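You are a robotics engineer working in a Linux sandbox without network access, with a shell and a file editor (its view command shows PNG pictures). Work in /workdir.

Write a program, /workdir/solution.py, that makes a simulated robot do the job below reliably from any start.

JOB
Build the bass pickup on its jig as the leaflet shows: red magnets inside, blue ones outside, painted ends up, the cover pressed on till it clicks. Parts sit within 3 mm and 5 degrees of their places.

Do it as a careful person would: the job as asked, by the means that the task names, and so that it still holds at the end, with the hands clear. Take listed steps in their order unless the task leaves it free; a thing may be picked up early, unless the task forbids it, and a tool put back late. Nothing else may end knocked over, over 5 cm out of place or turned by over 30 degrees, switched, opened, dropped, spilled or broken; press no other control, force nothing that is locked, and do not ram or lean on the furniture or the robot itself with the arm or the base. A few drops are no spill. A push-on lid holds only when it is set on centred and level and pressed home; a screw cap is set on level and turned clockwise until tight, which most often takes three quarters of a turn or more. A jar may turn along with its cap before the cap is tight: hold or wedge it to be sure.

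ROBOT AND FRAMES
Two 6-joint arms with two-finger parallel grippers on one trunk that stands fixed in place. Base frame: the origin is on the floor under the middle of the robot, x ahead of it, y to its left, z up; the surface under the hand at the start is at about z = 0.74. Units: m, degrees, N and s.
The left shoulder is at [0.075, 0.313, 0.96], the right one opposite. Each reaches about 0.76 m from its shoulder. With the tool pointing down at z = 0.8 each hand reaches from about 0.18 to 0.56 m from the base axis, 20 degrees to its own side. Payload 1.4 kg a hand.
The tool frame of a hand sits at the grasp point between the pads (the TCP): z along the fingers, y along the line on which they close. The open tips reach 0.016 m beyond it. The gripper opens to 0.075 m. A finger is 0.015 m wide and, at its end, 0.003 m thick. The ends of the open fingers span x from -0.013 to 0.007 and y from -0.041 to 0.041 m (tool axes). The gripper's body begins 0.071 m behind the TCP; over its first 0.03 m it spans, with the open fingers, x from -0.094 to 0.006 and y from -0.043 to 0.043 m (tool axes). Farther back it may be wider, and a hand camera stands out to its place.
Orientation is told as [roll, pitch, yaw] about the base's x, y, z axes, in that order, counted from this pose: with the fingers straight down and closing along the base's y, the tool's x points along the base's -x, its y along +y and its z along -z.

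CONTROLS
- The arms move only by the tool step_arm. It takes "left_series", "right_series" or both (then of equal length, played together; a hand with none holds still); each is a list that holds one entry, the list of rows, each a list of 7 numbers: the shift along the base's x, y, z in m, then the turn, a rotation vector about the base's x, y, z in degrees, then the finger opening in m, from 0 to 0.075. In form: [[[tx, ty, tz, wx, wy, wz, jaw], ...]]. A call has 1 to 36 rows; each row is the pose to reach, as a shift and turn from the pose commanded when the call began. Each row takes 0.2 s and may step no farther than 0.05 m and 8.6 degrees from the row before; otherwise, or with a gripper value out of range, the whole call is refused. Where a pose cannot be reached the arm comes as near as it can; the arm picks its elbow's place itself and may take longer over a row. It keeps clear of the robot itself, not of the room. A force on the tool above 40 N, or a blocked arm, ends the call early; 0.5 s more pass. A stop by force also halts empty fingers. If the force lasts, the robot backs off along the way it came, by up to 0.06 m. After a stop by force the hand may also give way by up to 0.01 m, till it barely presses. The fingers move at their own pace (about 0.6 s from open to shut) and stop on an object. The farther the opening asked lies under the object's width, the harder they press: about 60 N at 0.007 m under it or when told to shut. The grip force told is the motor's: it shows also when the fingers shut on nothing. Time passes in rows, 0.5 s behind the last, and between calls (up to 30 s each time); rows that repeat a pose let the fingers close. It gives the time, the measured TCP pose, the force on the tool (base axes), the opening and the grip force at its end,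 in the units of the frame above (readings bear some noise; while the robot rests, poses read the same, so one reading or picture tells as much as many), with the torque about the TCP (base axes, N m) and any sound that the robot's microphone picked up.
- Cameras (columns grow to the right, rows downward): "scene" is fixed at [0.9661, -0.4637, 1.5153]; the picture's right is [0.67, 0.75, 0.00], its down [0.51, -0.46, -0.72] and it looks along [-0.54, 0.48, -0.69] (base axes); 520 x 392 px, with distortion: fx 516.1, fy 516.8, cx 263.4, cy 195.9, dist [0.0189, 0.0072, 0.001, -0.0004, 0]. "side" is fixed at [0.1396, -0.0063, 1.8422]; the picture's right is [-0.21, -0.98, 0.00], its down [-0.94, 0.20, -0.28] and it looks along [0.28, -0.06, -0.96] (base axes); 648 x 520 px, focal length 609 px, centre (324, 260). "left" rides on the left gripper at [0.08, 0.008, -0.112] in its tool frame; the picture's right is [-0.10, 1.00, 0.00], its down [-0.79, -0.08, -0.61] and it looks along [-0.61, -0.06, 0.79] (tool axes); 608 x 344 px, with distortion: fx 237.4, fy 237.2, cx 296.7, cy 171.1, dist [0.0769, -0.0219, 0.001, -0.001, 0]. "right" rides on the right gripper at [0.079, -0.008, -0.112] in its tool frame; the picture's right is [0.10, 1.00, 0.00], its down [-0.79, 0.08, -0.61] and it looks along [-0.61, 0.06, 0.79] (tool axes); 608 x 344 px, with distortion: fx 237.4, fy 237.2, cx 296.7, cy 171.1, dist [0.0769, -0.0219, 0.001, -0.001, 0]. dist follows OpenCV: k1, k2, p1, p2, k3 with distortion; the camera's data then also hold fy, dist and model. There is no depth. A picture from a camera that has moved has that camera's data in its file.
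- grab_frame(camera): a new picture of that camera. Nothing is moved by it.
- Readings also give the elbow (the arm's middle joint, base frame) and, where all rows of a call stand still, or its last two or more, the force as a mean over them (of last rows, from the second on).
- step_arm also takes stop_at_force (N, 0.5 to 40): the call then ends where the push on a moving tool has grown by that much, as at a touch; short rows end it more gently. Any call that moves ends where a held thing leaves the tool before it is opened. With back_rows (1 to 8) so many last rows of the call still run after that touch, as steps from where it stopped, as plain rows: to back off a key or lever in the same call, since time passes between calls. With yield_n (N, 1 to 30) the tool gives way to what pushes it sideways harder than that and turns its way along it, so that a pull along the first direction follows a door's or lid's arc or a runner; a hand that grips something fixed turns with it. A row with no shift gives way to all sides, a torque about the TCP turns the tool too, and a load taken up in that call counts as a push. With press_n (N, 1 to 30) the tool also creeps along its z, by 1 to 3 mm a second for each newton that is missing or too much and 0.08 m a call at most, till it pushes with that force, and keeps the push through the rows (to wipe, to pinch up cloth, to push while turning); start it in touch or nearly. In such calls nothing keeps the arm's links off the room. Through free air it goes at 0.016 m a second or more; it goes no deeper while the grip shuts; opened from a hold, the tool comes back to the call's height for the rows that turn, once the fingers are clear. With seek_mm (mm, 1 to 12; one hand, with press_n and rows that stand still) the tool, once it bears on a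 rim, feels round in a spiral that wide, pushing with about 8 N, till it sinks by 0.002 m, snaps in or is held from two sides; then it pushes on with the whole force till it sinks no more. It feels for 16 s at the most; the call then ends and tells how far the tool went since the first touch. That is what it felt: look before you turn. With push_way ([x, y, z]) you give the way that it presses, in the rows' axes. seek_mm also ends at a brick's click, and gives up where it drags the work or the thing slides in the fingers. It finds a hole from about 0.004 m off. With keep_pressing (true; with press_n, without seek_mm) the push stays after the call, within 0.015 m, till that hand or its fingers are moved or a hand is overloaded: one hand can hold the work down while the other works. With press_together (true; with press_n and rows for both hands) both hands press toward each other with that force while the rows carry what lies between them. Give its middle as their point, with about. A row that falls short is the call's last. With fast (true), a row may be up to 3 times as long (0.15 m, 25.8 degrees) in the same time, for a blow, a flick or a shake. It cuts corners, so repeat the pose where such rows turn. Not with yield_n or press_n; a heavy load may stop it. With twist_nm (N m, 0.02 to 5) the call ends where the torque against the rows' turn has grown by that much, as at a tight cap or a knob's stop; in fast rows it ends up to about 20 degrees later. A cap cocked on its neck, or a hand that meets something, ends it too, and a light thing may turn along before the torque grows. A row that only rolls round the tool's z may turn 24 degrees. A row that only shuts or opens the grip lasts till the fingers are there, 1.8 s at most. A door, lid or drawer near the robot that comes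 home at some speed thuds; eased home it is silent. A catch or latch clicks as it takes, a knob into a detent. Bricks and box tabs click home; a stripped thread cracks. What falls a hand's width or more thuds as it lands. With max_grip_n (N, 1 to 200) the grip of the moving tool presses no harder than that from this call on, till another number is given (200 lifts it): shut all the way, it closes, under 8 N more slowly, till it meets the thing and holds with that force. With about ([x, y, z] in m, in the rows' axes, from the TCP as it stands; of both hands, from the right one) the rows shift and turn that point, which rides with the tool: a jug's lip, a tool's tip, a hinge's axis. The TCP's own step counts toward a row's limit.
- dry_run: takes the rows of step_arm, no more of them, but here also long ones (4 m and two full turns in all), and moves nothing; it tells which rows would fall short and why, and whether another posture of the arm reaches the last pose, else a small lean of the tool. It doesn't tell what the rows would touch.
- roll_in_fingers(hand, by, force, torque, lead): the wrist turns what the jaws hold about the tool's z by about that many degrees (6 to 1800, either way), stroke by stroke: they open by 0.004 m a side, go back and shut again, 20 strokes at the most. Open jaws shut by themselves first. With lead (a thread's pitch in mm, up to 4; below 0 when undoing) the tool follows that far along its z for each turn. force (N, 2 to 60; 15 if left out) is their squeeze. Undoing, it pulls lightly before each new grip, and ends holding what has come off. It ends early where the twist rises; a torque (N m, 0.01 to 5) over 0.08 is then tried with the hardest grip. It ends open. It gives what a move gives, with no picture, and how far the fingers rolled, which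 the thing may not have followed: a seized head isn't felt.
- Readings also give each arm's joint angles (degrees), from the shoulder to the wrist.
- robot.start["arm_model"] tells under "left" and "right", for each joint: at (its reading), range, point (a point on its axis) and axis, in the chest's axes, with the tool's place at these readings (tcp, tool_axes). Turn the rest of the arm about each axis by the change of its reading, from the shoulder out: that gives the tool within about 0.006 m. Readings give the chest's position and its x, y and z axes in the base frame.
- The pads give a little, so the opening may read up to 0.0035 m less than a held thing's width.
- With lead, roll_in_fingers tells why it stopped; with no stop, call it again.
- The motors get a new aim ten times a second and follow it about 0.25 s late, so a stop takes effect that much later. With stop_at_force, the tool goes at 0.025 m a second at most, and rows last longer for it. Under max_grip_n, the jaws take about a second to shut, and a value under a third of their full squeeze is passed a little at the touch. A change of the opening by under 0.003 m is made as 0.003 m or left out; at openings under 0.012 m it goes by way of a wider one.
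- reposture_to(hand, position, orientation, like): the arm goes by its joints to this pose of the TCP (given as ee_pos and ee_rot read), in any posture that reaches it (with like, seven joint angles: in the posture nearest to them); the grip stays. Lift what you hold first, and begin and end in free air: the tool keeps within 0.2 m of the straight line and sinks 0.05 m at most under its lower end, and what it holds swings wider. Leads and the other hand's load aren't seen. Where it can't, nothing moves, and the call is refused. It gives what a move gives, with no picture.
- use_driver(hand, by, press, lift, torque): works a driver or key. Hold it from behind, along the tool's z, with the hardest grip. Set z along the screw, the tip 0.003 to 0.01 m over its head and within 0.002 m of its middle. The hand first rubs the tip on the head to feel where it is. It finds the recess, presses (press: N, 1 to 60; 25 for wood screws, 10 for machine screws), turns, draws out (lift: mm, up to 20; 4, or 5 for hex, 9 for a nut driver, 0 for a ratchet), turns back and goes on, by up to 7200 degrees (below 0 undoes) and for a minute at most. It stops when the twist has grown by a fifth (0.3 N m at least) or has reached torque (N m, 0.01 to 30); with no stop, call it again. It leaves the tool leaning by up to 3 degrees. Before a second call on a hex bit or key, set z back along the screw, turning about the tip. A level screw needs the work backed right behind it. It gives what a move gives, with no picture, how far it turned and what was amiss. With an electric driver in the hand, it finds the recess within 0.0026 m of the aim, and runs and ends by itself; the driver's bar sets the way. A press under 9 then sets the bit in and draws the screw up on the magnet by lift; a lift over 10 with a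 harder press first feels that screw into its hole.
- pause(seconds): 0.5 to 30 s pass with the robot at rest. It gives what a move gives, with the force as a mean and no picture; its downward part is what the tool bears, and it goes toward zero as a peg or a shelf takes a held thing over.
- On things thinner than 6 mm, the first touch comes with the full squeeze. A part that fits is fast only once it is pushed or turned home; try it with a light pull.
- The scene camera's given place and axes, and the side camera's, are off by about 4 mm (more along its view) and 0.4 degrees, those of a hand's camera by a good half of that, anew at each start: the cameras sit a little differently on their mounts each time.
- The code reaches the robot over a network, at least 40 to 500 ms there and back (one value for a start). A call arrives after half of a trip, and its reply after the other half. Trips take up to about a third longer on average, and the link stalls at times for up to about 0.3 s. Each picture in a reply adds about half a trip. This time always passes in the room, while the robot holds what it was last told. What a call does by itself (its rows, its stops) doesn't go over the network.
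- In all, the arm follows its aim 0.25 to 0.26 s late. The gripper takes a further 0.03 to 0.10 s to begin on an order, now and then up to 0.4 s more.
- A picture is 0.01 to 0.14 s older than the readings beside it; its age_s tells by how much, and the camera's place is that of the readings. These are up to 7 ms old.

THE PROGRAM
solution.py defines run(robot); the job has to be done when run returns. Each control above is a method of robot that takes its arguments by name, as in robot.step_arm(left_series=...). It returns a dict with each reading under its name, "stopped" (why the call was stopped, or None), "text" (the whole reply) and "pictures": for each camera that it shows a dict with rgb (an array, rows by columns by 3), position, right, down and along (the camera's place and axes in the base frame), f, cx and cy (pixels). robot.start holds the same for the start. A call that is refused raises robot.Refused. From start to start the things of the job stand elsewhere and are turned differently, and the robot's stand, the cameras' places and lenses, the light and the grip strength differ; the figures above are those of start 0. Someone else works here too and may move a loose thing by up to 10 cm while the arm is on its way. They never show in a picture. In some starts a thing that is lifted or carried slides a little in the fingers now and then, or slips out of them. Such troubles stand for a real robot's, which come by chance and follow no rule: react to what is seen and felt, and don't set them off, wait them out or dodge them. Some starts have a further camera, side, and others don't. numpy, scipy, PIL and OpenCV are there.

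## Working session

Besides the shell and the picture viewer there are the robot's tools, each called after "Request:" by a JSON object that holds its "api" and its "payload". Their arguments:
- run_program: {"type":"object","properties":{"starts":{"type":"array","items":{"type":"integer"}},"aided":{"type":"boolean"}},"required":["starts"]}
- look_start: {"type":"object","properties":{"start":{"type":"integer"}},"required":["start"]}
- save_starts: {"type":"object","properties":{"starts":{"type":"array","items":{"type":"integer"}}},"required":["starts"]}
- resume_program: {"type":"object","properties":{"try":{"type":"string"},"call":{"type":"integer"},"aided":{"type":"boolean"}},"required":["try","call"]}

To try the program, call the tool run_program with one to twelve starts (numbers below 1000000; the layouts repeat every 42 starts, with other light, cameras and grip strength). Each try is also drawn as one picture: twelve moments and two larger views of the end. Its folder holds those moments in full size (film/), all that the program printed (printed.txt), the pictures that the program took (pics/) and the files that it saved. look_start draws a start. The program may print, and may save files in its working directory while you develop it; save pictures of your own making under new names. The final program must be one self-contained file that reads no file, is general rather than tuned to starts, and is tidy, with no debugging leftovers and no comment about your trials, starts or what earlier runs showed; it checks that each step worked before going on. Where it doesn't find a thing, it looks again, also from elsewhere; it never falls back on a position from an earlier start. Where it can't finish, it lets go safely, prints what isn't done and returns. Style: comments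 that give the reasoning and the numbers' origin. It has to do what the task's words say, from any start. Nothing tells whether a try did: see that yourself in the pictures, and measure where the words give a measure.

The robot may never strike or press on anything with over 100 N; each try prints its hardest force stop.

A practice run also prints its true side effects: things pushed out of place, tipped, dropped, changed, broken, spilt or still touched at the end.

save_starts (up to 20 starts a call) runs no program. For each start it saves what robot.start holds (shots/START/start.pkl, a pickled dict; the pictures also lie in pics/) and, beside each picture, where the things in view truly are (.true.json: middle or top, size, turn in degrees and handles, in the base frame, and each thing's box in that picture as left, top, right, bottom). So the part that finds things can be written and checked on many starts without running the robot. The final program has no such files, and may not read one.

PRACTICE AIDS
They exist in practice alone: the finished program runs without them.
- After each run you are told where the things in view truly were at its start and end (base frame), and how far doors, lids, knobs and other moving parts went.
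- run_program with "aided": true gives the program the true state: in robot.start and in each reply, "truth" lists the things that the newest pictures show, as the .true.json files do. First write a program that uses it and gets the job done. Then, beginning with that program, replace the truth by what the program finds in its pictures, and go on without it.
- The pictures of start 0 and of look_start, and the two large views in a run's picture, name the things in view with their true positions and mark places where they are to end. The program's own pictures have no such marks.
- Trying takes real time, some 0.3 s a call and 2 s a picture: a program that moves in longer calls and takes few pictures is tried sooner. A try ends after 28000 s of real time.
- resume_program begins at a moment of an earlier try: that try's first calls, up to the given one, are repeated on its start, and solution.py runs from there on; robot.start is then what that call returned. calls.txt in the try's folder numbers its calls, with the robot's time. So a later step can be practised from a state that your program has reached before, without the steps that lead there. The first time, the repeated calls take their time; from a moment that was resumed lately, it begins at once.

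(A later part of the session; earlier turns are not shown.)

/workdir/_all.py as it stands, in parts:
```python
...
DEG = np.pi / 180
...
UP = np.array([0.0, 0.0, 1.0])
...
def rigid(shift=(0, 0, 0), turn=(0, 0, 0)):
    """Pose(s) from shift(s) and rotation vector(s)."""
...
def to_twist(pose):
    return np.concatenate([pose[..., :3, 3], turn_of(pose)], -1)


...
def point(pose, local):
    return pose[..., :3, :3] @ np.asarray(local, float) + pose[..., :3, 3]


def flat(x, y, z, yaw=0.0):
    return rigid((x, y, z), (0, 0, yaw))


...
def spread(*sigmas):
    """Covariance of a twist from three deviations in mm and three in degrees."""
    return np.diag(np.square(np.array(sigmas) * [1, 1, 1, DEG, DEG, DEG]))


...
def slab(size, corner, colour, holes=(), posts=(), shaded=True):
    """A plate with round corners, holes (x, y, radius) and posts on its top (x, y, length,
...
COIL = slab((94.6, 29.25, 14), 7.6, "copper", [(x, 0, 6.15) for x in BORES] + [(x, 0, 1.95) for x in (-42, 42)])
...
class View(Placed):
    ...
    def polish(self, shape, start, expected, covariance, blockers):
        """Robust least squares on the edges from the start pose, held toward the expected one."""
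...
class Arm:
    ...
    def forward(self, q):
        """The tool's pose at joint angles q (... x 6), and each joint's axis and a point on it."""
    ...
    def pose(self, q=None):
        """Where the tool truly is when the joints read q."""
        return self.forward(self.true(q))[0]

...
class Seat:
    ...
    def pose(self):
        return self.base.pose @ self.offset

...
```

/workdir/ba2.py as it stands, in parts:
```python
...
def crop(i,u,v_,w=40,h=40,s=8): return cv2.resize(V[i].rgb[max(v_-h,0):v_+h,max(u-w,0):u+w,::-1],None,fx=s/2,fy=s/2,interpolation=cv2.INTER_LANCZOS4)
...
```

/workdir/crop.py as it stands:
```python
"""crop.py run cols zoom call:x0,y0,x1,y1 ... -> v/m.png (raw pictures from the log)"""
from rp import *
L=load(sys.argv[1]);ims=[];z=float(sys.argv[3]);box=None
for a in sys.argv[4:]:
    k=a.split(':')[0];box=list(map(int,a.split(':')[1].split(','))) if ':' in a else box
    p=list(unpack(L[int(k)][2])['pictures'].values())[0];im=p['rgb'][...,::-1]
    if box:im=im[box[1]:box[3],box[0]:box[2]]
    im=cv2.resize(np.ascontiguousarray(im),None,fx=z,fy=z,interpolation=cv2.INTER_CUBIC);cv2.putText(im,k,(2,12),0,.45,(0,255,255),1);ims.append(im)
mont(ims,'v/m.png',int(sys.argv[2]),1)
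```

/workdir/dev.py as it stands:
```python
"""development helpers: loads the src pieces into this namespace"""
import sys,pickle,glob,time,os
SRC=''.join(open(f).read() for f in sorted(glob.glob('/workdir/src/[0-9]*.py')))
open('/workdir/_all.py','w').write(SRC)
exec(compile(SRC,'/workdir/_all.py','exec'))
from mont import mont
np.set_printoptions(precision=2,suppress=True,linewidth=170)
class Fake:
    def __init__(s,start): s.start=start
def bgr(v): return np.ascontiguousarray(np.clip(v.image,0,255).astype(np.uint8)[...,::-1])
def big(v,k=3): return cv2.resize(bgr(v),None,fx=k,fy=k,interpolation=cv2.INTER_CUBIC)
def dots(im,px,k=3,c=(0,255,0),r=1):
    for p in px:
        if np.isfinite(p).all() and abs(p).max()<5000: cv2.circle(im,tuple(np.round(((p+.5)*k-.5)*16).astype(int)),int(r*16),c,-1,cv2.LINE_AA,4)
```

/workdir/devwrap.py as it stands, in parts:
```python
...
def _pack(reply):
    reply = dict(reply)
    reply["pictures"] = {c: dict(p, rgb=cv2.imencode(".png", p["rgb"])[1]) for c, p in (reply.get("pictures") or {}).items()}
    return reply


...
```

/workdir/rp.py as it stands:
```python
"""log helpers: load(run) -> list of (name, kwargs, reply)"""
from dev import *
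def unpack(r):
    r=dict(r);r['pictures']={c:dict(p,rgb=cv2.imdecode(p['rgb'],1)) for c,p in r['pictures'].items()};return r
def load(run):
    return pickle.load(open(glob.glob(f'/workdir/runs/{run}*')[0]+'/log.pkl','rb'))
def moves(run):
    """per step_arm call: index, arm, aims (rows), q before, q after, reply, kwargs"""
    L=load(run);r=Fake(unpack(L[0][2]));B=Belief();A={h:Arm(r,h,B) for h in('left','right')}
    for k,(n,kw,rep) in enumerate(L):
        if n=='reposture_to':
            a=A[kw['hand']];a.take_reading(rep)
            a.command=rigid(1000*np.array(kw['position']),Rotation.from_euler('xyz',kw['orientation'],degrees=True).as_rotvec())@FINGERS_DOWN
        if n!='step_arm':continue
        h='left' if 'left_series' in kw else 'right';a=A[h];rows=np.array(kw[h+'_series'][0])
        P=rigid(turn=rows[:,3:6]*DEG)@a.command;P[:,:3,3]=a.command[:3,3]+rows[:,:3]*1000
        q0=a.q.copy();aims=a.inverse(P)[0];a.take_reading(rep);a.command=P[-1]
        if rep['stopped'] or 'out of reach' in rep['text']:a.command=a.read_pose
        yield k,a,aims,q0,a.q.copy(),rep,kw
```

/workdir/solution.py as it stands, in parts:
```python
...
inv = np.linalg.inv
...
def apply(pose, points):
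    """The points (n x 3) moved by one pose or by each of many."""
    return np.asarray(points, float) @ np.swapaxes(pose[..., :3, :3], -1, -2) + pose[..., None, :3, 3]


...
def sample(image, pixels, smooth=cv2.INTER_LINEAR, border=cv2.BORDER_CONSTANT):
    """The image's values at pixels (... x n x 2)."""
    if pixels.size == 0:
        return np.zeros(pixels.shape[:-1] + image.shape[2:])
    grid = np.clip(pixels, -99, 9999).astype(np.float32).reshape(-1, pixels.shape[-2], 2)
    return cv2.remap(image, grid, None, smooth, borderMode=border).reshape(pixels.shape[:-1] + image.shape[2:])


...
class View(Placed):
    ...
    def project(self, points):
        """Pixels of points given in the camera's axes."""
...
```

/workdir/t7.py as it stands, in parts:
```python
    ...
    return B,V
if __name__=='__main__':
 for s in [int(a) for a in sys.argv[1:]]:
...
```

View /workdir/v/m.png

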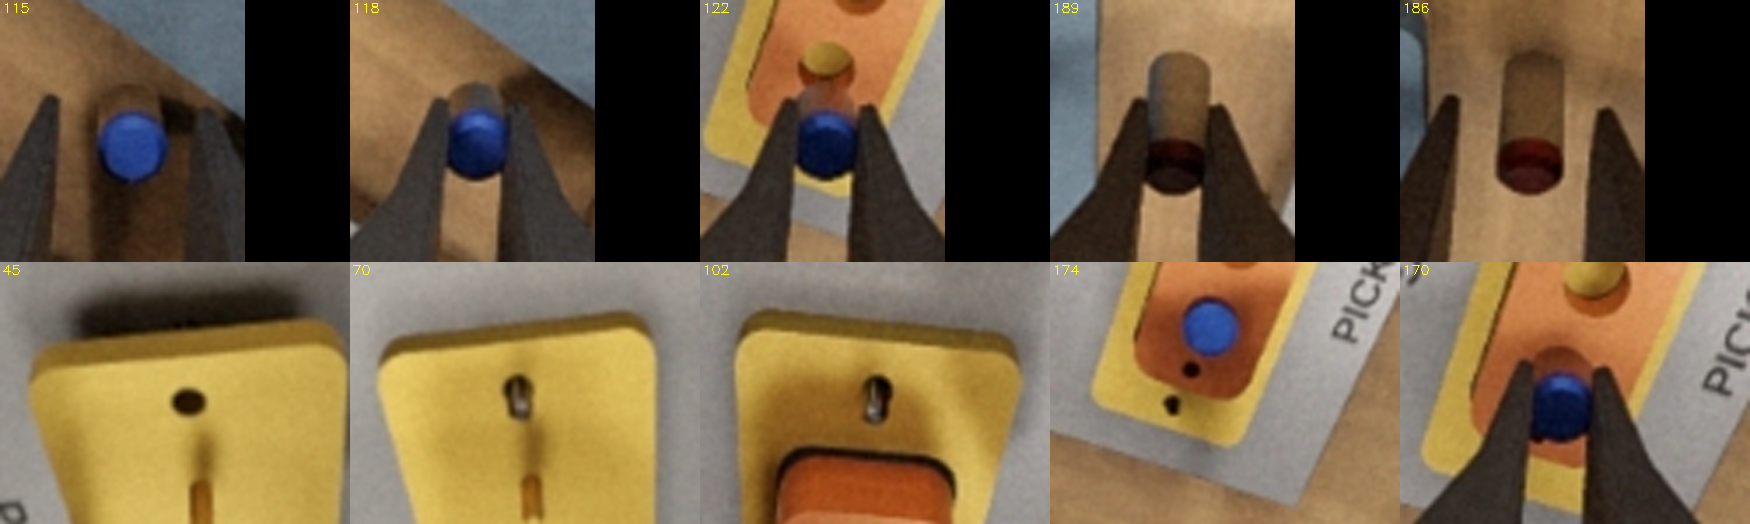

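```bash
cd /workdir && cat > replay.py <<'EOF'
"""replay(run): runs the run's own solution.py (or the present src) against its log, keeping all views"""
import sys,glob,pickle,os,cv2
def replay(run,current=False,upto=10**9,quiet=True,hook=None):
    d=glob.glob(f'/workdir/runs/{run}*')[0];L=pickle.load(open(d+'/log.pkl','rb'));g={'__name__':'sol'}
    src=''.join(open(f).read() for f in sorted(glob.glob('/workdir/src/[0-9]*.py'))+['/workdir/devwrap.py']) if current else open(d+'/solution.py').read()
    exec(compile(src,'sol','exec'),g);g['DRAW']=False;g['_STATE']['replay']=True
    if quiet:g['print']=lambda *a,**k:None
    def unpack(r):
        r=dict(r);r['pictures']={c:dict(p,rgb=cv2.imdecode(p['rgb'],1)) for c,p in r['pictures'].items()};return r
    class End(BaseException):pass
    class R:
        start=unpack(L[0][2]);k=0;Refused=type('Refused',(Exception,),{})
        def __getattr__(s,n):
            def call(**kw):
                R.k+=1
                if R.k>=len(L) or R.k>upto or L[R.k][0]!=n:raise End()
                return unpack(L[R.k][2])
            return call
    V={};ol=g['Arm'].look
    def look(self):
        v=ol(self);V[R.k]=v;v.arm=self;return v
    g['Arm'].look=look
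    oi=g['Builder'].__init__
    def init(self,r):g['builder']=self;oi(self,r)
    g['Builder'].__init__=init
    if hook:hook(g)
    try:g['run'](R())
    except End:pass
    g['V']=V;g['L']=L;g['k']=R.k
    return g
EOF
cat > t20.py <<'EOF'
from replay import *
g=replay('015');globals().update(g)
for k in (29,33,45,70,102):
    v=V[k]
    for shape,fit,_ in v.fits:
        if shape.colour=='brass':
            eye=inv(fit.pose)[:3,3];x=65.1*np.sign(eye[0]);zs=np.arange(6,-5,-.5)
            P=np.array([[(x,y,z) for y in np.linspace(-12,12,13)] for z in zs])
            print(k,eye.round(),'\n',zs,'\n',sample(v.image,v.project(apply(fit.pose,P.reshape(-1,3))).reshape(len(zs),13,2),cv2.INTER_CUBIC).mean(1)[:,[0,2]].T.round().astype(int))
EOF
python3 t20.py | cut -c1-150
```

```text
(no output)
```

```bash
cd /workdir && sed -i 's/^g=replay(.015.);globals().update(g)/G=replay("015");globals().update({k:v for k,v in G.items() if k!="print"})/' t20.py && python3 t20.py | cut -c1-150
```

```text
29 [-133.00    6.00   94.00] 
 [ 6.00  5.50  5.00  4.50  4.00  3.50  3.00  2.50  2.00  1.50  1.00  0.50  0.00 -0.50 -1.00 -1.50 -2.00 -2.50 -3.00 -3.50 -4.00 -4.50] 
 [[171 171 172 177 182 186 189 190 191 191 192 193 188 170 132  89  63  55  54  54  55  58]
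 [ 48  46  45  44  43  41  40  39  38  39  41  47  56  62  57  49  50  59  65  68  69  72]]
33 [-133.00    7.00   94.00] 
 [ 6.00  5.50  5.00  4.50  4.00  3.50  3.00  2.50  2.00  1.50  1.00  0.50  0.00 -0.50 -1.00 -1.50 -2.00 -2.50 -3.00 -3.50 -4.00 -4.50] 
 [[227 228 229 219 191 164 154 155 157 158 158 158 156 142 110  75  54  48  49  48  48  48]
 [ 98 100 102  94  68  45  36  38  40  41  41  45  51  52  40  25  22  27  32  33  33  34]]
45 [-133.00    7.00   95.00] 
 [ 6.00  5.50  5.00  4.50  4.00  3.50  3.00  2.50  2.00  1.50  1.00  0.50  0.00 -0.50 -1.00 -1.50 -2.00 -2.50 -3.00 -3.50 -4.00 -4.50] 
 [[214 216 215 204 174 146 134 135 137 136 137 138 136 124  94  57  32  24  25  26  28  30]
 [ 93  95  96  88  63  40  32  33  35  36  37  40  44  43  29  11   3   5  10  13  14  14]]
70 [-132.00    6.00  130.00] 
 [ 6.00  5.50  5.00  4.50  4.00  3.50  3.00  2.50  2.00  1.50  1.00  0.50  0.00 -0.50 -1.00 -1.50 -2.00 -2.50 -3.00 -3.50 -4.00 -4.50] 
 [[212 213 207 189 161 134 118 113 112 111 107 105 107 115 125 132 134 135 135 136 137 139]
 [ 85  88  87  75  54  36  27  27  30  32  34  40  52  71  91 107 115 119 121 123 125 126]]
102 [135.00   8.00 127.00] 
 [ 6.00  5.50  5.00  4.50  4.00  3.50  3.00  2.50  2.00  1.50  1.00  0.50  0.00 -0.50 -1.00 -1.50 -2.00 -2.50 -3.00 -3.50 -4.00 -4.50] 
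 [[199 201 201 189 159 128 113 110 110 109 106 101  97  98 109 119 120 119 119 120 122 123]
 [ 76  80  84  79  57  33  25  27  30  31  31  31  35  48  70  89  98 101 103 105 107 109]]
```

```bash
cd /workdir && cat > t20.py <<'EOF'
from replay import *
G=replay("015");globals().update({k:v for k,v in G.items() if k!="print"})
def prof(k,colour,x0,zs,w):
    v=V[k]
    for shape,fit,_ in v.fits:
        if shape.colour==colour:
            eye=inv(fit.pose)[:3,3];x=x0*np.sign(eye[0])
            P=np.array([[(x,y,z) for y in np.linspace(-w,w,13)] for z in zs])
            print(k,eye.round(),'\n',zs.round(1).tolist(),'\n',sample(v.image,v.project(apply(fit.pose,P.reshape(-1,3))).reshape(len(zs),13,2),cv2.INTER_CUBIC).mean(1)[:,[0,2]].T.round().astype(int))
for k in (45,64,96):prof(k,'grey',80,np.r_[np.arange(18,11.9,-1),np.arange(3,-4,-1)],20)
for k in (82,84,102):prof(k,'copper',47.3,np.arange(16,-4,-1.),5)
EOF
python3 t20.py | cut -c1-150
cat > t21.py <<'EOF'
from rp import *
# droop under load: lever arms per joint
for k,a,aims,q0,q,rep,kw in moves('015'):
    if k in(28,30,32,81,83,85):
        P,ax,pt=a.forward(q);c=point(P,(-18,0,16));tau=np.cross(c-pt,-UP)
        print(k,'lever',(tau*ax).sum(1).round(),'last',np.sign(aims[-1]-aims[-5]),((aims[-1]-q)/DEG).round(2))
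EOF
python3 t21.py
```

```text
45 [-132.00    7.00  122.00] 
 [18.0, 17.0, 16.0, 15.0, 14.0, 13.0, 12.0, 3.0, 2.0, 1.0, 0.0, -1.0, -2.0, -3.0] 
 [[165 166 143 104  90  92  93  82  71  66  71  78  89 101]
 [152 153 126  77  50  45  43  37  29  25  29  34  40  47]]
64 [-134.00    7.00  116.00] 
 [18.0, 17.0, 16.0, 15.0, 14.0, 13.0, 12.0, 3.0, 2.0, 1.0, 0.0, -1.0, -2.0, -3.0] 
 [[178 182 158 112  95  97  97  88  74  70  75  85  98 112]
 [165 169 140  82  50  45  43  39  29  27  30  37  45  52]]
96 [135.00   9.00 118.00] 
 [18.0, 17.0, 16.0, 15.0, 14.0, 13.0, 12.0, 3.0, 2.0, 1.0, 0.0, -1.0, -2.0, -3.0] 
 [[175 173 153  89  84  86  87  29  10   5   0   0   0   0]
 [165 164 143  68  50  48  49  16   3   2   0   0   0   0]]
82 [-135.00   -7.00   89.00] 
 [16.0, 15.0, 14.0, 13.0, 12.0, 11.0, 10.0, 9.0, 8.0, 7.0, 6.0, 5.0, 4.0, 3.0, 2.0, 1.0, 0.0, -1.0, -2.0, -3.0] 
 [[ 90  91 117 140 141 140 141 138 138 135 136 138 136 133 121  48  27 110 140 137]
 [ 17  12  17  23  21  20  21  19  20  18  19  20  19  20  28   3   2  62  75  69]]
84 [-135.00   -7.00   90.00] 
 [16.0, 15.0, 14.0, 13.0, 12.0, 11.0, 10.0, 9.0, 8.0, 7.0, 6.0, 5.0, 4.0, 3.0, 2.0, 1.0, 0.0, -1.0, -2.0, -3.0] 
 [[163 167 158 148 151 151 153 151 148 148 150 149 147 145 133  59  45 170 206 204]
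 [ 50  49  38  27  28  29  31  29  27  28  29  28  27  28  38  11   4  83  88  83]]
102 [-135.00   -8.00  124.00] 
 [16.0, 15.0, 14.0, 13.0, 12.0, 11.0, 10.0, 9.0, 8.0, 7.0, 6.0, 5.0, 4.0, 3.0, 2.0, 1.0, 0.0, -1.0, -2.0, -3.0] 
 [[199 201 185 163 168 168 166 163 161 165 162 154 149 139 122  74  33  58 117 133]
 [ 74  75  53  24  25  24  24  23  21  25  24  21  21  21  27  18   1  12  39  35]]
28 lever [  0. 421. 265.  54.  -6.   0.] last [-1. -1. -1.  1.  1. -1.] [ 0.02 -2.46 -1.22 -0.03 -0.17 -0.01]
30 lever [  0. 529. 289.  38.  30.   1.] last [ 1.  1.  1. -1. -1. -1.] [ 0.27  0.25  0.9  -1.43 -0.92 -0.71]
32 lever [  0. 531. 290.  40.  31.   1.] last [-1.  1.  1. -1. -1. -1.] [-0.35  0.48  1.3  -2.01 -1.09 -0.36]
81 lever [  0. 424. 240.  15.  59.   0.] last [-1. -1. -1.  1. -1. -1.] [-0.01 -2.2  -1.25  0.65 -0.05 -0.05]
83 lever [  0. 535. 302.  50.  45.   1.] last [ 1.  1.  1. -1.  1.  1.] [ 0.06  1.21  0.25 -0.8   0.31  0.51]
85 lever [  0. 537. 301.  51.  45.   1.] last [ 1.  1.  1. -1.  1.  1.] [ 0.28  0.8   1.02 -1.38  0.45  0.47]
```

```bash
cd /workdir && cp solution.py sol_015.py && cat > solution.py <<'EOF'
import numpy as np
def run(robot):
    def show(tag,r,h='left'):
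        print(tag,r['t'],r[h+'_ee_pos'],r[h+'_ee_rot'],r[h+'_joint angles'],r[h+'_wrist_force'],r['stopped'],'|',[l for l in r['text'].split('\n') if not l.startswith(('left_','right_','chest','t:'))])
        return r
    def mv(tag,d,n=6,hold=2,**kw):
        rows=[[*(np.array(d)*min(i+1,n)/n).tolist(),0,0,0,0.025] for i in range(n+hold)]
        return show(tag,robot.step_arm(left_series=[rows],**kw))
    show('start',robot.start)
    show('rep',robot.reposture_to(hand='left',position=[.35,.2,.85],orientation=[0,0,0]))
    mv('zero',[0,0,0])
    for k in range(1):
        mv('up',[.02,.02,.03]);mv('back',[-.02,-.02,-.03]);mv('down',[-.02,-.02,-.03]);mv('back',[.02,.02,.03])
    mv('to 770',[0,0,-.08])
    mv('touch',[0,0,-.05],stop_at_force=6)
    mv('zero',[0,0,0])
    mv('up50',[0,0,.05]);mv('up20',[0,0,.02]);mv('down20',[0,0,-.02])
    show('rep',robot.reposture_to(hand='left',position=[.35,.2,.80],orientation=[0,0,0]))
    mv('to 756',[0,0,-.044])
    for k in range(4):mv('deeper10',[0,0,-.01],n=3)
    mv('up40',[0,0,.04])
    mv('press',[0,0,0],n=10,press_n=20)
    mv('zero',[0,0,0])
    mv('up50',[0,0,.05]);mv('up20',[0,0,.02]);mv('down20',[0,0,-.02])
    show('rep',robot.reposture_to(hand='left',position=[.35,.2,.85],orientation=[0,0,0]))
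    mv('far',[0,.6,0],n=20)
    mv('back',[0,-.2,0],n=10);mv('in',[0,-.03,0]);mv('out',[0,.03,0])
EOF
```

```text
(no output)
```

Request:
{"api": "run_program", "payload": {"starts": [0], "aided": true}}

```text
start 0: the program ran to its end; ended at 71 s after 29 calls; force stops 0; side effects: none; picture: runs/016_start0/film.png
truly, at the start (base frame, m): brass baseplate middle [0.513, 0.285, 0.764], turned 5.0 degrees; copper coil middle [0.511, -0.306, 0.759], turned -106.0 degrees; short magnet middle [0.524, -0.116, 0.752], turned -8.0 degrees; tall magnet middle [0.49, -0.149, 0.758], turned -90.0 degrees; tall magnet middle [0.473, -0.11, 0.753], turned 113.0 degrees; short magnet middle [0.43, -0.296, 0.752], turned -108.0 degrees; top plate middle [0.519, 0.213, 0.759], turned 5.0 degrees; pickup cover middle [0.484, 0.14, 0.76], turned -23.0 degrees; yellow patch plug middle [0.51, -0.385, 0.747], turned -85.0 degrees; red patch lead middle [0.53, 0.509, 0.743]; red patch plug middle [0.51, 0.385, 0.747], turned -178.0 degrees; yellow patch lead middle [0.53, -0.509, 0.743]; yellow patch plug middle [0.55, -0.385, 0.747], turned 2.0 degrees; red patch plug middle [0.55, 0.385, 0.747], turned -178.0 degrees; blue patch plug middle [0.59, -0.385, 0.747], turned 2.0 degrees; green patch lead middle [0.61, 0.509, 0.743]
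truly, at the end (base frame, m): brass baseplate middle [0.513, 0.285, 0.764], turned 5.0 degrees; copper coil middle [0.511, -0.306, 0.759], turned -106.0 degrees; short magnet middle [0.524, -0.116, 0.752], turned -8.0 degrees; tall magnet middle [0.49, -0.149, 0.758], turned -90.0 degrees; tall magnet middle [0.473, -0.11, 0.753], turned 113.0 degrees; short magnet middle [0.43, -0.296, 0.752], turned -108.0 degrees; top plate middle [0.519, 0.213, 0.759], turned 5.0 degrees; pickup cover middle [0.484, 0.14, 0.76], turned -23.0 degrees; red patch lead middle [0.53, 0.509, 0.743]; red patch plug middle [0.51, 0.385, 0.747], turned -178.0 degrees; red patch plug middle [0.55, 0.385, 0.747], turned -178.0 degrees; green patch plug middle [0.59, 0.385, 0.747], turned -178.0 degrees; green patch lead middle [0.61, 0.509, 0.743]; green patch plug middle [0.63, 0.385, 0.747], turned -178.0 degrees; yellow patch plug middle [0.51, -0.385, 0.747], turned -85.0 degrees; plate board middle [0.512, 0.215, 0.748], turned -85.0 degrees
 [-0.7, -0.7, 0.3] [16.9, 35.5, 0.0, 113.8, 29.9, 89.6, 17.2] [-2.2, 0.4, 18.6] None | ["left joints allow a turn about the tool's z of: [140.0, -100.0]"]
deeper10 41.1 [0.3541, 0.1959, 0.7538] [-0.5, -0.2, 0.3] [16.9, 36.0, 0.0, 113.1, 30.5, 89.6, 17.2] [-2.1, 0.0, 26.5] None | ["left joints allow a turn about the tool's z of: [140.0, -100.0]"]
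up40 43.6 [0.354, 0.1961, 0.7559] [-0.6, -0.2, 0.3] [16.8, 35.6, 0.0, 113.1, 30.9, 89.5, 17.2] [2.7, -1.7, 1.3] None | ["left joints allow a turn about the tool's z of: [140.0, -100.0]"]
press 47.0 [0.3542, 0.196, 0.754] [-0.6, -0.2, 0.4] [16.8, 35.9, 0.0, 113.2, 30.5, 89.5, 17.2] [-1.8, 0.5, 21.3] None | ["left joints allow a turn about the tool's z of: [140.0, -100.0]"]
zero 49.5 [0.3542, 0.196, 0.754] [-0.6, -0.2, 0.4] [16.8, 35.9, 0.0, 113.2, 30.6, 89.5, 17.2] [-1.8, -0.6, 23.2] None | ["left joints allow a turn about the tool's z of: [140.0, -100.0]"]
up50 52.0 [0.3505, 0.1971, 0.7655] [-0.5, 0.3, 0.4] [16.8, 34.0, 0.0, 113.2, 33.0, 89.5, 17.1] [1.5, -0.5, -0.6] None | ["left joints allow a turn about the tool's z of: [140.0, -100.0]"]
up20 54.5 [0.3437, 0.1993, 0.7818] [-0.1, 1.4, 0.3] [16.8, 31.3, 0.0, 113.2, 36.8, 89.5, 17.0] [0.0, 0.2, -0.5] None | ["left joints allow a turn about the tool's z of: [140.0, -100.0]"]
down20 57.1 [0.3528, 0.1967, 0.778] [-0.7, -0.6, 0.3] [16.8, 31.7, 0.0, 113.2, 34.3, 89.5, 17.0] [-0.7, -0.2, 1.5] None | ["left joints allow a turn about the tool's z of: [140.0, -100.0]"]
rep 58.4 [0.3577, 0.1954, 0.8427] [-1.1, -1.9, 0.2] [16.7, 23.5, 0.0, 108.1, 46.3, 89.5, 17.0] [-0.4, -0.6, 0.6] None | []
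far 62.7 [0.3568, 0.7075, 0.8542] [2.8, -1.8, 0.7] [-50.0, 72.3, 0.0, 18.8, 85.5, 90.4, -49.3] [-1.4, -1.2, -0.3] None | ['left hand out of reach, approached as far as the arm can: row 17 (row 17: joint 4 at its end (1 is at the shoulder); short by 0.011 m and 0.0 degrees)', "left joints allow a turn about the tool's z of: [60.0, 0.0]"]
back 66.1 [0.3465, 0.5002, 0.8451] [-0.4, 1.1, -0.4] [-31.1, 31.9, 0.0, 95.1, 54.1, 90.2, -31.5] [2.0, 1.8, -0.5] None | ["left joints allow a turn about the tool's z of: [90.0, -150.0]"]
in 68.6 [0.3464, 0.4709, 0.8442] [-0.4, 1.1, -0.2] [-27.3, 29.1, 0.0, 99.8, 52.3, 90.1, -27.4] [1.8, 1.4, -0.1] None | ["left joints allow a turn about the tool's z of: [90.0, -150.0]"]
out 71.1 [0.3485, 0.4952, 0.8519] [0.6, -0.7, 0.2] [-30.3, 29.3, 0.0, 97.2, 52.6, 90.2, -30.2] [-2.2, -1.3, -0.5] None | ["left joints allow a turn about the tool's z of: [90.0, -150.0]"]
```

```bash
cd /workdir && head -24 runs/016_start0/printed.txt | cut -c1-420
```

```text
start 0.0 [0.2995, 0.5478, 0.9592] [0.9, -0.2, 0.6] [-41.0, 22.6, 0.0, 82.1, 74.6, 90.5, -40.4] [0.0, 0.0, 0.5] None | []
rep 1.6 [0.3476, 0.2038, 0.8536] [-0.2, 1.2, -3.2] [16.3, 23.1, 0.0, 106.5, 51.5, 89.5, 13.2] [1.0, -0.3, -0.5] None | []
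zero 4.6 [0.3507, 0.1994, 0.8512] [-0.4, 0.1, -0.7] [16.6, 23.1, 0.0, 106.9, 50.0, 89.6, 15.9] [1.9, -0.3, 0.3] None | ["left joints allow a turn about the tool's z of: [140.0, -100.0]"]
up 7.1 [0.3655, 0.2163, 0.8765] [-0.3, 0.3, 0.2] [13.2, 23.1, 0.0, 100.7, 56.5, 89.6, 13.5] [-1.1, 0.1, -0.4] None | ["left joints allow a turn about the tool's z of: [130.0, -110.0]"]
back 9.6 [0.351, 0.2012, 0.8516] [-0.4, 0.3, -0.1] [16.3, 23.1, 0.0, 106.8, 50.2, 89.6, 16.1] [1.1, 0.5, -0.1] None | ["left joints allow a turn about the tool's z of: [140.0, -100.0]"]
down 12.1 [0.3329, 0.1805, 0.8256] [-0.7, -0.6, -0.2] [20.5, 23.1, 0.0, 113.4, 42.7, 89.6, 20.3] [0.4, 0.9, 0.3] None | ["left joints allow a turn about the tool's z of: [140.0, -100.0]"]
back 14.7 [0.3437, 0.1978, 0.8445] [-0.2, 0.7, 0.2] [17.1, 23.1, 0.0, 108.8, 48.8, 89.6, 17.3] [-1.8, -0.1, -0.5] None | ["left joints allow a turn about the tool's z of: [140.0, -100.0]"]
to 770 17.1 [0.3533, 0.1952, 0.777] [-0.7, -0.9, 0.2] [17.1, 31.8, 0.0, 113.2, 33.9, 89.6, 17.3] [0.5, 0.1, 1.2] None | ["left joints allow a turn about the tool's z of: [140.0, -100.0]"]
touch 19.7 [0.3532, 0.1945, 0.7558] [-0.7, -0.7, 0.2] [17.2, 35.2, 0.0, 113.8, 30.1, 89.6, 17.3] [0.3, -0.1, 1.9] stopped in row 5 (left hand): the force on the tool changed by as much as was asked; the commanded pose now lies on the row's line, as far along as the tool got | ["left joints allow a turn about the tool's z of: [140.0, -100.0]", "stopped in row 5 (left hand): the force on the tool changed by as much as 
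zero 22.2 [0.3532, 0.1945, 0.7559] [-0.7, -0.7, 0.2] [17.2, 35.2, 0.0, 113.8, 30.1, 89.6, 17.3] [0.6, -0.6, 0.8] None | ["left joints allow a turn about the tool's z of: [140.0, -100.0]"]
up50 24.6 [0.3462, 0.1967, 0.7954] [-0.2, 0.9, 0.1] [17.2, 29.5, 0.0, 112.1, 39.2, 89.6, 17.3] [-0.7, 0.0, -1.1] None | ["left joints allow a turn about the tool's z of: [140.0, -100.0]"]
up20 27.2 [0.3456, 0.1968, 0.8144] [-0.1, 1.0, 0.2] [17.1, 27.1, 0.0, 110.7, 43.1, 89.6, 17.3] [-0.5, -0.2, -2.1] None | ["left joints allow a turn about the tool's z of: [140.0, -100.0]"]
down20 29.8 [0.3559, 0.194, 0.8123] [-0.9, -1.4, 0.2] [17.1, 27.2, 0.0, 110.7, 40.6, 89.6, 17.3] [-0.5, 1.0, 1.5] None | ["left joints allow a turn about the tool's z of: [140.0, -100.0]"]
rep 30.9 [0.353, 0.1954, 0.8079] [-0.7, -0.8, 0.2] [17.0, 27.6, 0.0, 111.3, 40.2, 89.6, 17.3] [0.8, -0.3, 1.3] None | []
to 756 33.5 [0.3546, 0.1958, 0.7634] [-0.7, -0.9, 0.3] [16.9, 34.0, 0.0, 113.6, 31.4, 89.6, 17.2] [0.1, -1.0, 0.5] None | ["left joints allow a turn about the tool's z of: [140.0, -100.0]"]
deeper10 35.4 [0.3542, 0.196, 0.7554] [-0.6, -0.7, 0.3] [16.9, 35.3, 0.0, 113.8, 30.0, 89.6, 17.2] [1.0, -1.5, 5.5] None | ["left joints allow a turn about the tool's z of: [140.0, -100.0]"]
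deeper10 37.2 [0.3541, 0.1959, 0.7548] [-0.7, -0.7, 0.3] [16.9, 35.4, 0.0, 113.8, 29.9, 89.6, 17.2] [-0.2, -0.2, 11.4] None | ["left joints allow a turn about the tool's z of: [140.0, -100.0]"]
deeper10 39.2 [0.3541, 0.1958, 0.7543] [-0.7, -0.7, 0.3] [16.9, 35.5, 0.0, 113.8, 29.9, 89.6, 17.2] [-2.2, 0.4, 18.6] None | ["left joints allow a turn about the tool's z of: [140.0, -100.0]"]
deeper10 41.1 [0.3541, 0.1959, 0.7538] [-0.5, -0.2, 0.3] [16.9, 36.0, 0.0, 113.1, 30.5, 89.6, 17.2] [-2.1, 0.0, 26.5] None | ["left joints allow a turn about the tool's z of: [140.0, -100.0]"]
up40 43.6 [0.354, 0.1961, 0.7559] [-0.6, -0.2, 0.3] [16.8, 35.6, 0.0, 113.1, 30.9, 89.5, 17.2] [2.7, -1.7, 1.3] None | ["left joints allow a turn about the tool's z of: [140.0, -100.0]"]
press 47.0 [0.3542, 0.196, 0.754] [-0.6, -0.2, 0.4] [16.8, 35.9, 0.0, 113.2, 30.5, 89.5, 17.2] [-1.8, 0.5, 21.3] None | ["left joints allow a turn about the tool's z of: [140.0, -100.0]"]
zero 49.5 [0.3542, 0.196, 0.754] [-0.6, -0.2, 0.4] [16.8, 35.9, 0.0, 113.2, 30.6, 89.5, 17.2] [-1.8, -0.6, 23.2] None | ["left joints allow a turn about the tool's z of: [140.0, -100.0]"]
up50 52.0 [0.3505, 0.1971, 0.7655] [-0.5, 0.3, 0.4] [16.8, 34.0, 0.0, 113.2, 33.0, 89.5, 17.1] [1.5, -0.5, -0.6] None | ["left joints allow a turn about the tool's z of: [140.0, -100.0]"]
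up20 54.5 [0.3437, 0.1993, 0.7818] [-0.1, 1.4, 0.3] [16.8, 31.3, 0.0, 113.2, 36.8, 89.5, 17.0] [0.0, 0.2, -0.5] None | ["left joints allow a turn about the tool's z of: [140.0, -100.0]"]
```

```bash
cd /workdir
cat > t20.py <<'EOF'
from replay import *
G=replay("015");globals().update({k:v for k,v in G.items() if k!="print"})
for H in (15,15.5,16):
  J=slab((159.3, 88.6, H), 0, "grey");Bp=slab((130.2, 42.2, 5), 5.4, "brass", [(x, 0, 2.25) for x in (-58, 58)])
  print('H',H)
  for k in (66,70,84,86,102,122,124,143,174):
    v=V[k];P={}
    for shape,fit,bl in v.fits:
        s={'grey':J,'brass':Bp,'copper':COIL}.get(shape.colour)
        if s is None:continue
        p=fit.pose@rigid((0,0,shape.size[2]-s.size[2]));f=v.polish(s,p,p,spread(2,2,2,.3,.3,1),bl);P[shape.colour]=f.pose
    o=f"{k} eye{inv(P['grey'])[:3,3].round()}"
    for c in('brass','copper'):
        if c in P:o+=f"  {c} {to_twist(inv(P['grey'])@P[c]@(flat(0,0,0,np.pi) if (inv(P['grey'])@P[c])[0,0]<0 else np.eye(4)))/[1,1,1,DEG,DEG,DEG]}"
    print(o)
  break
EOF
python3 t20.py | cut -c1-170
```

```text
H 15
66 eye[-133.00    7.00  115.00]  brass [-0.39  0.14 18.93 -0.12  0.14 -0.05]
70 eye[-133.00    7.00  147.00]  brass [-0.65 -0.07 16.19 -0.52  0.20  0.04]
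84 eye[135.00  10.00 151.00]  brass [-0.43 -0.15 16.36 -0.14 -0.03  0.55]  copper [ 0.26  0.85 61.03 -0.51 -0.10  0.56]
86 eye[133.00  10.00 128.00]  brass [-2.45 -0.34 16.00  0.11 -0.03  0.64]  copper [-2.19  1.86 38.42 -0.26 -0.13  0.43]
102 eye[137.00   9.00 143.00]  brass [ 1.58 -0.66 15.96 -0.37  0.23  0.32]  copper [ 1.29 -0.60 20.52 -0.40  0.55  0.26]
122 eye[-28.00 -24.00 212.00]  brass [-0.08 -0.42 16.25 -0.09 -0.46  0.02]  copper [ 0.48 -0.44 21.15 -0.15 -0.17 -0.07]
124 eye[-26.00 -22.00 192.00]  brass [ 0.16 -0.41 16.16 -0.13 -0.27  0.02]  copper [ 0.44 -0.46 21.31 -0.21 -0.21  0.01]
143 eye[-25.00 -24.00 201.00]  brass [ 0.36 -0.52 16.04 -0.02 -0.23 -0.08]  copper [ 0.63 -0.85 21.11 -0.03 -0.18 -0.31]
174 eye[-26.00 -24.00 223.00]  brass [ 0.07 -0.51 16.42 -0.16 -0.38 -0.06]  copper [ 0.61 -0.73 21.22 -0.38 -0.28 -0.20]
```

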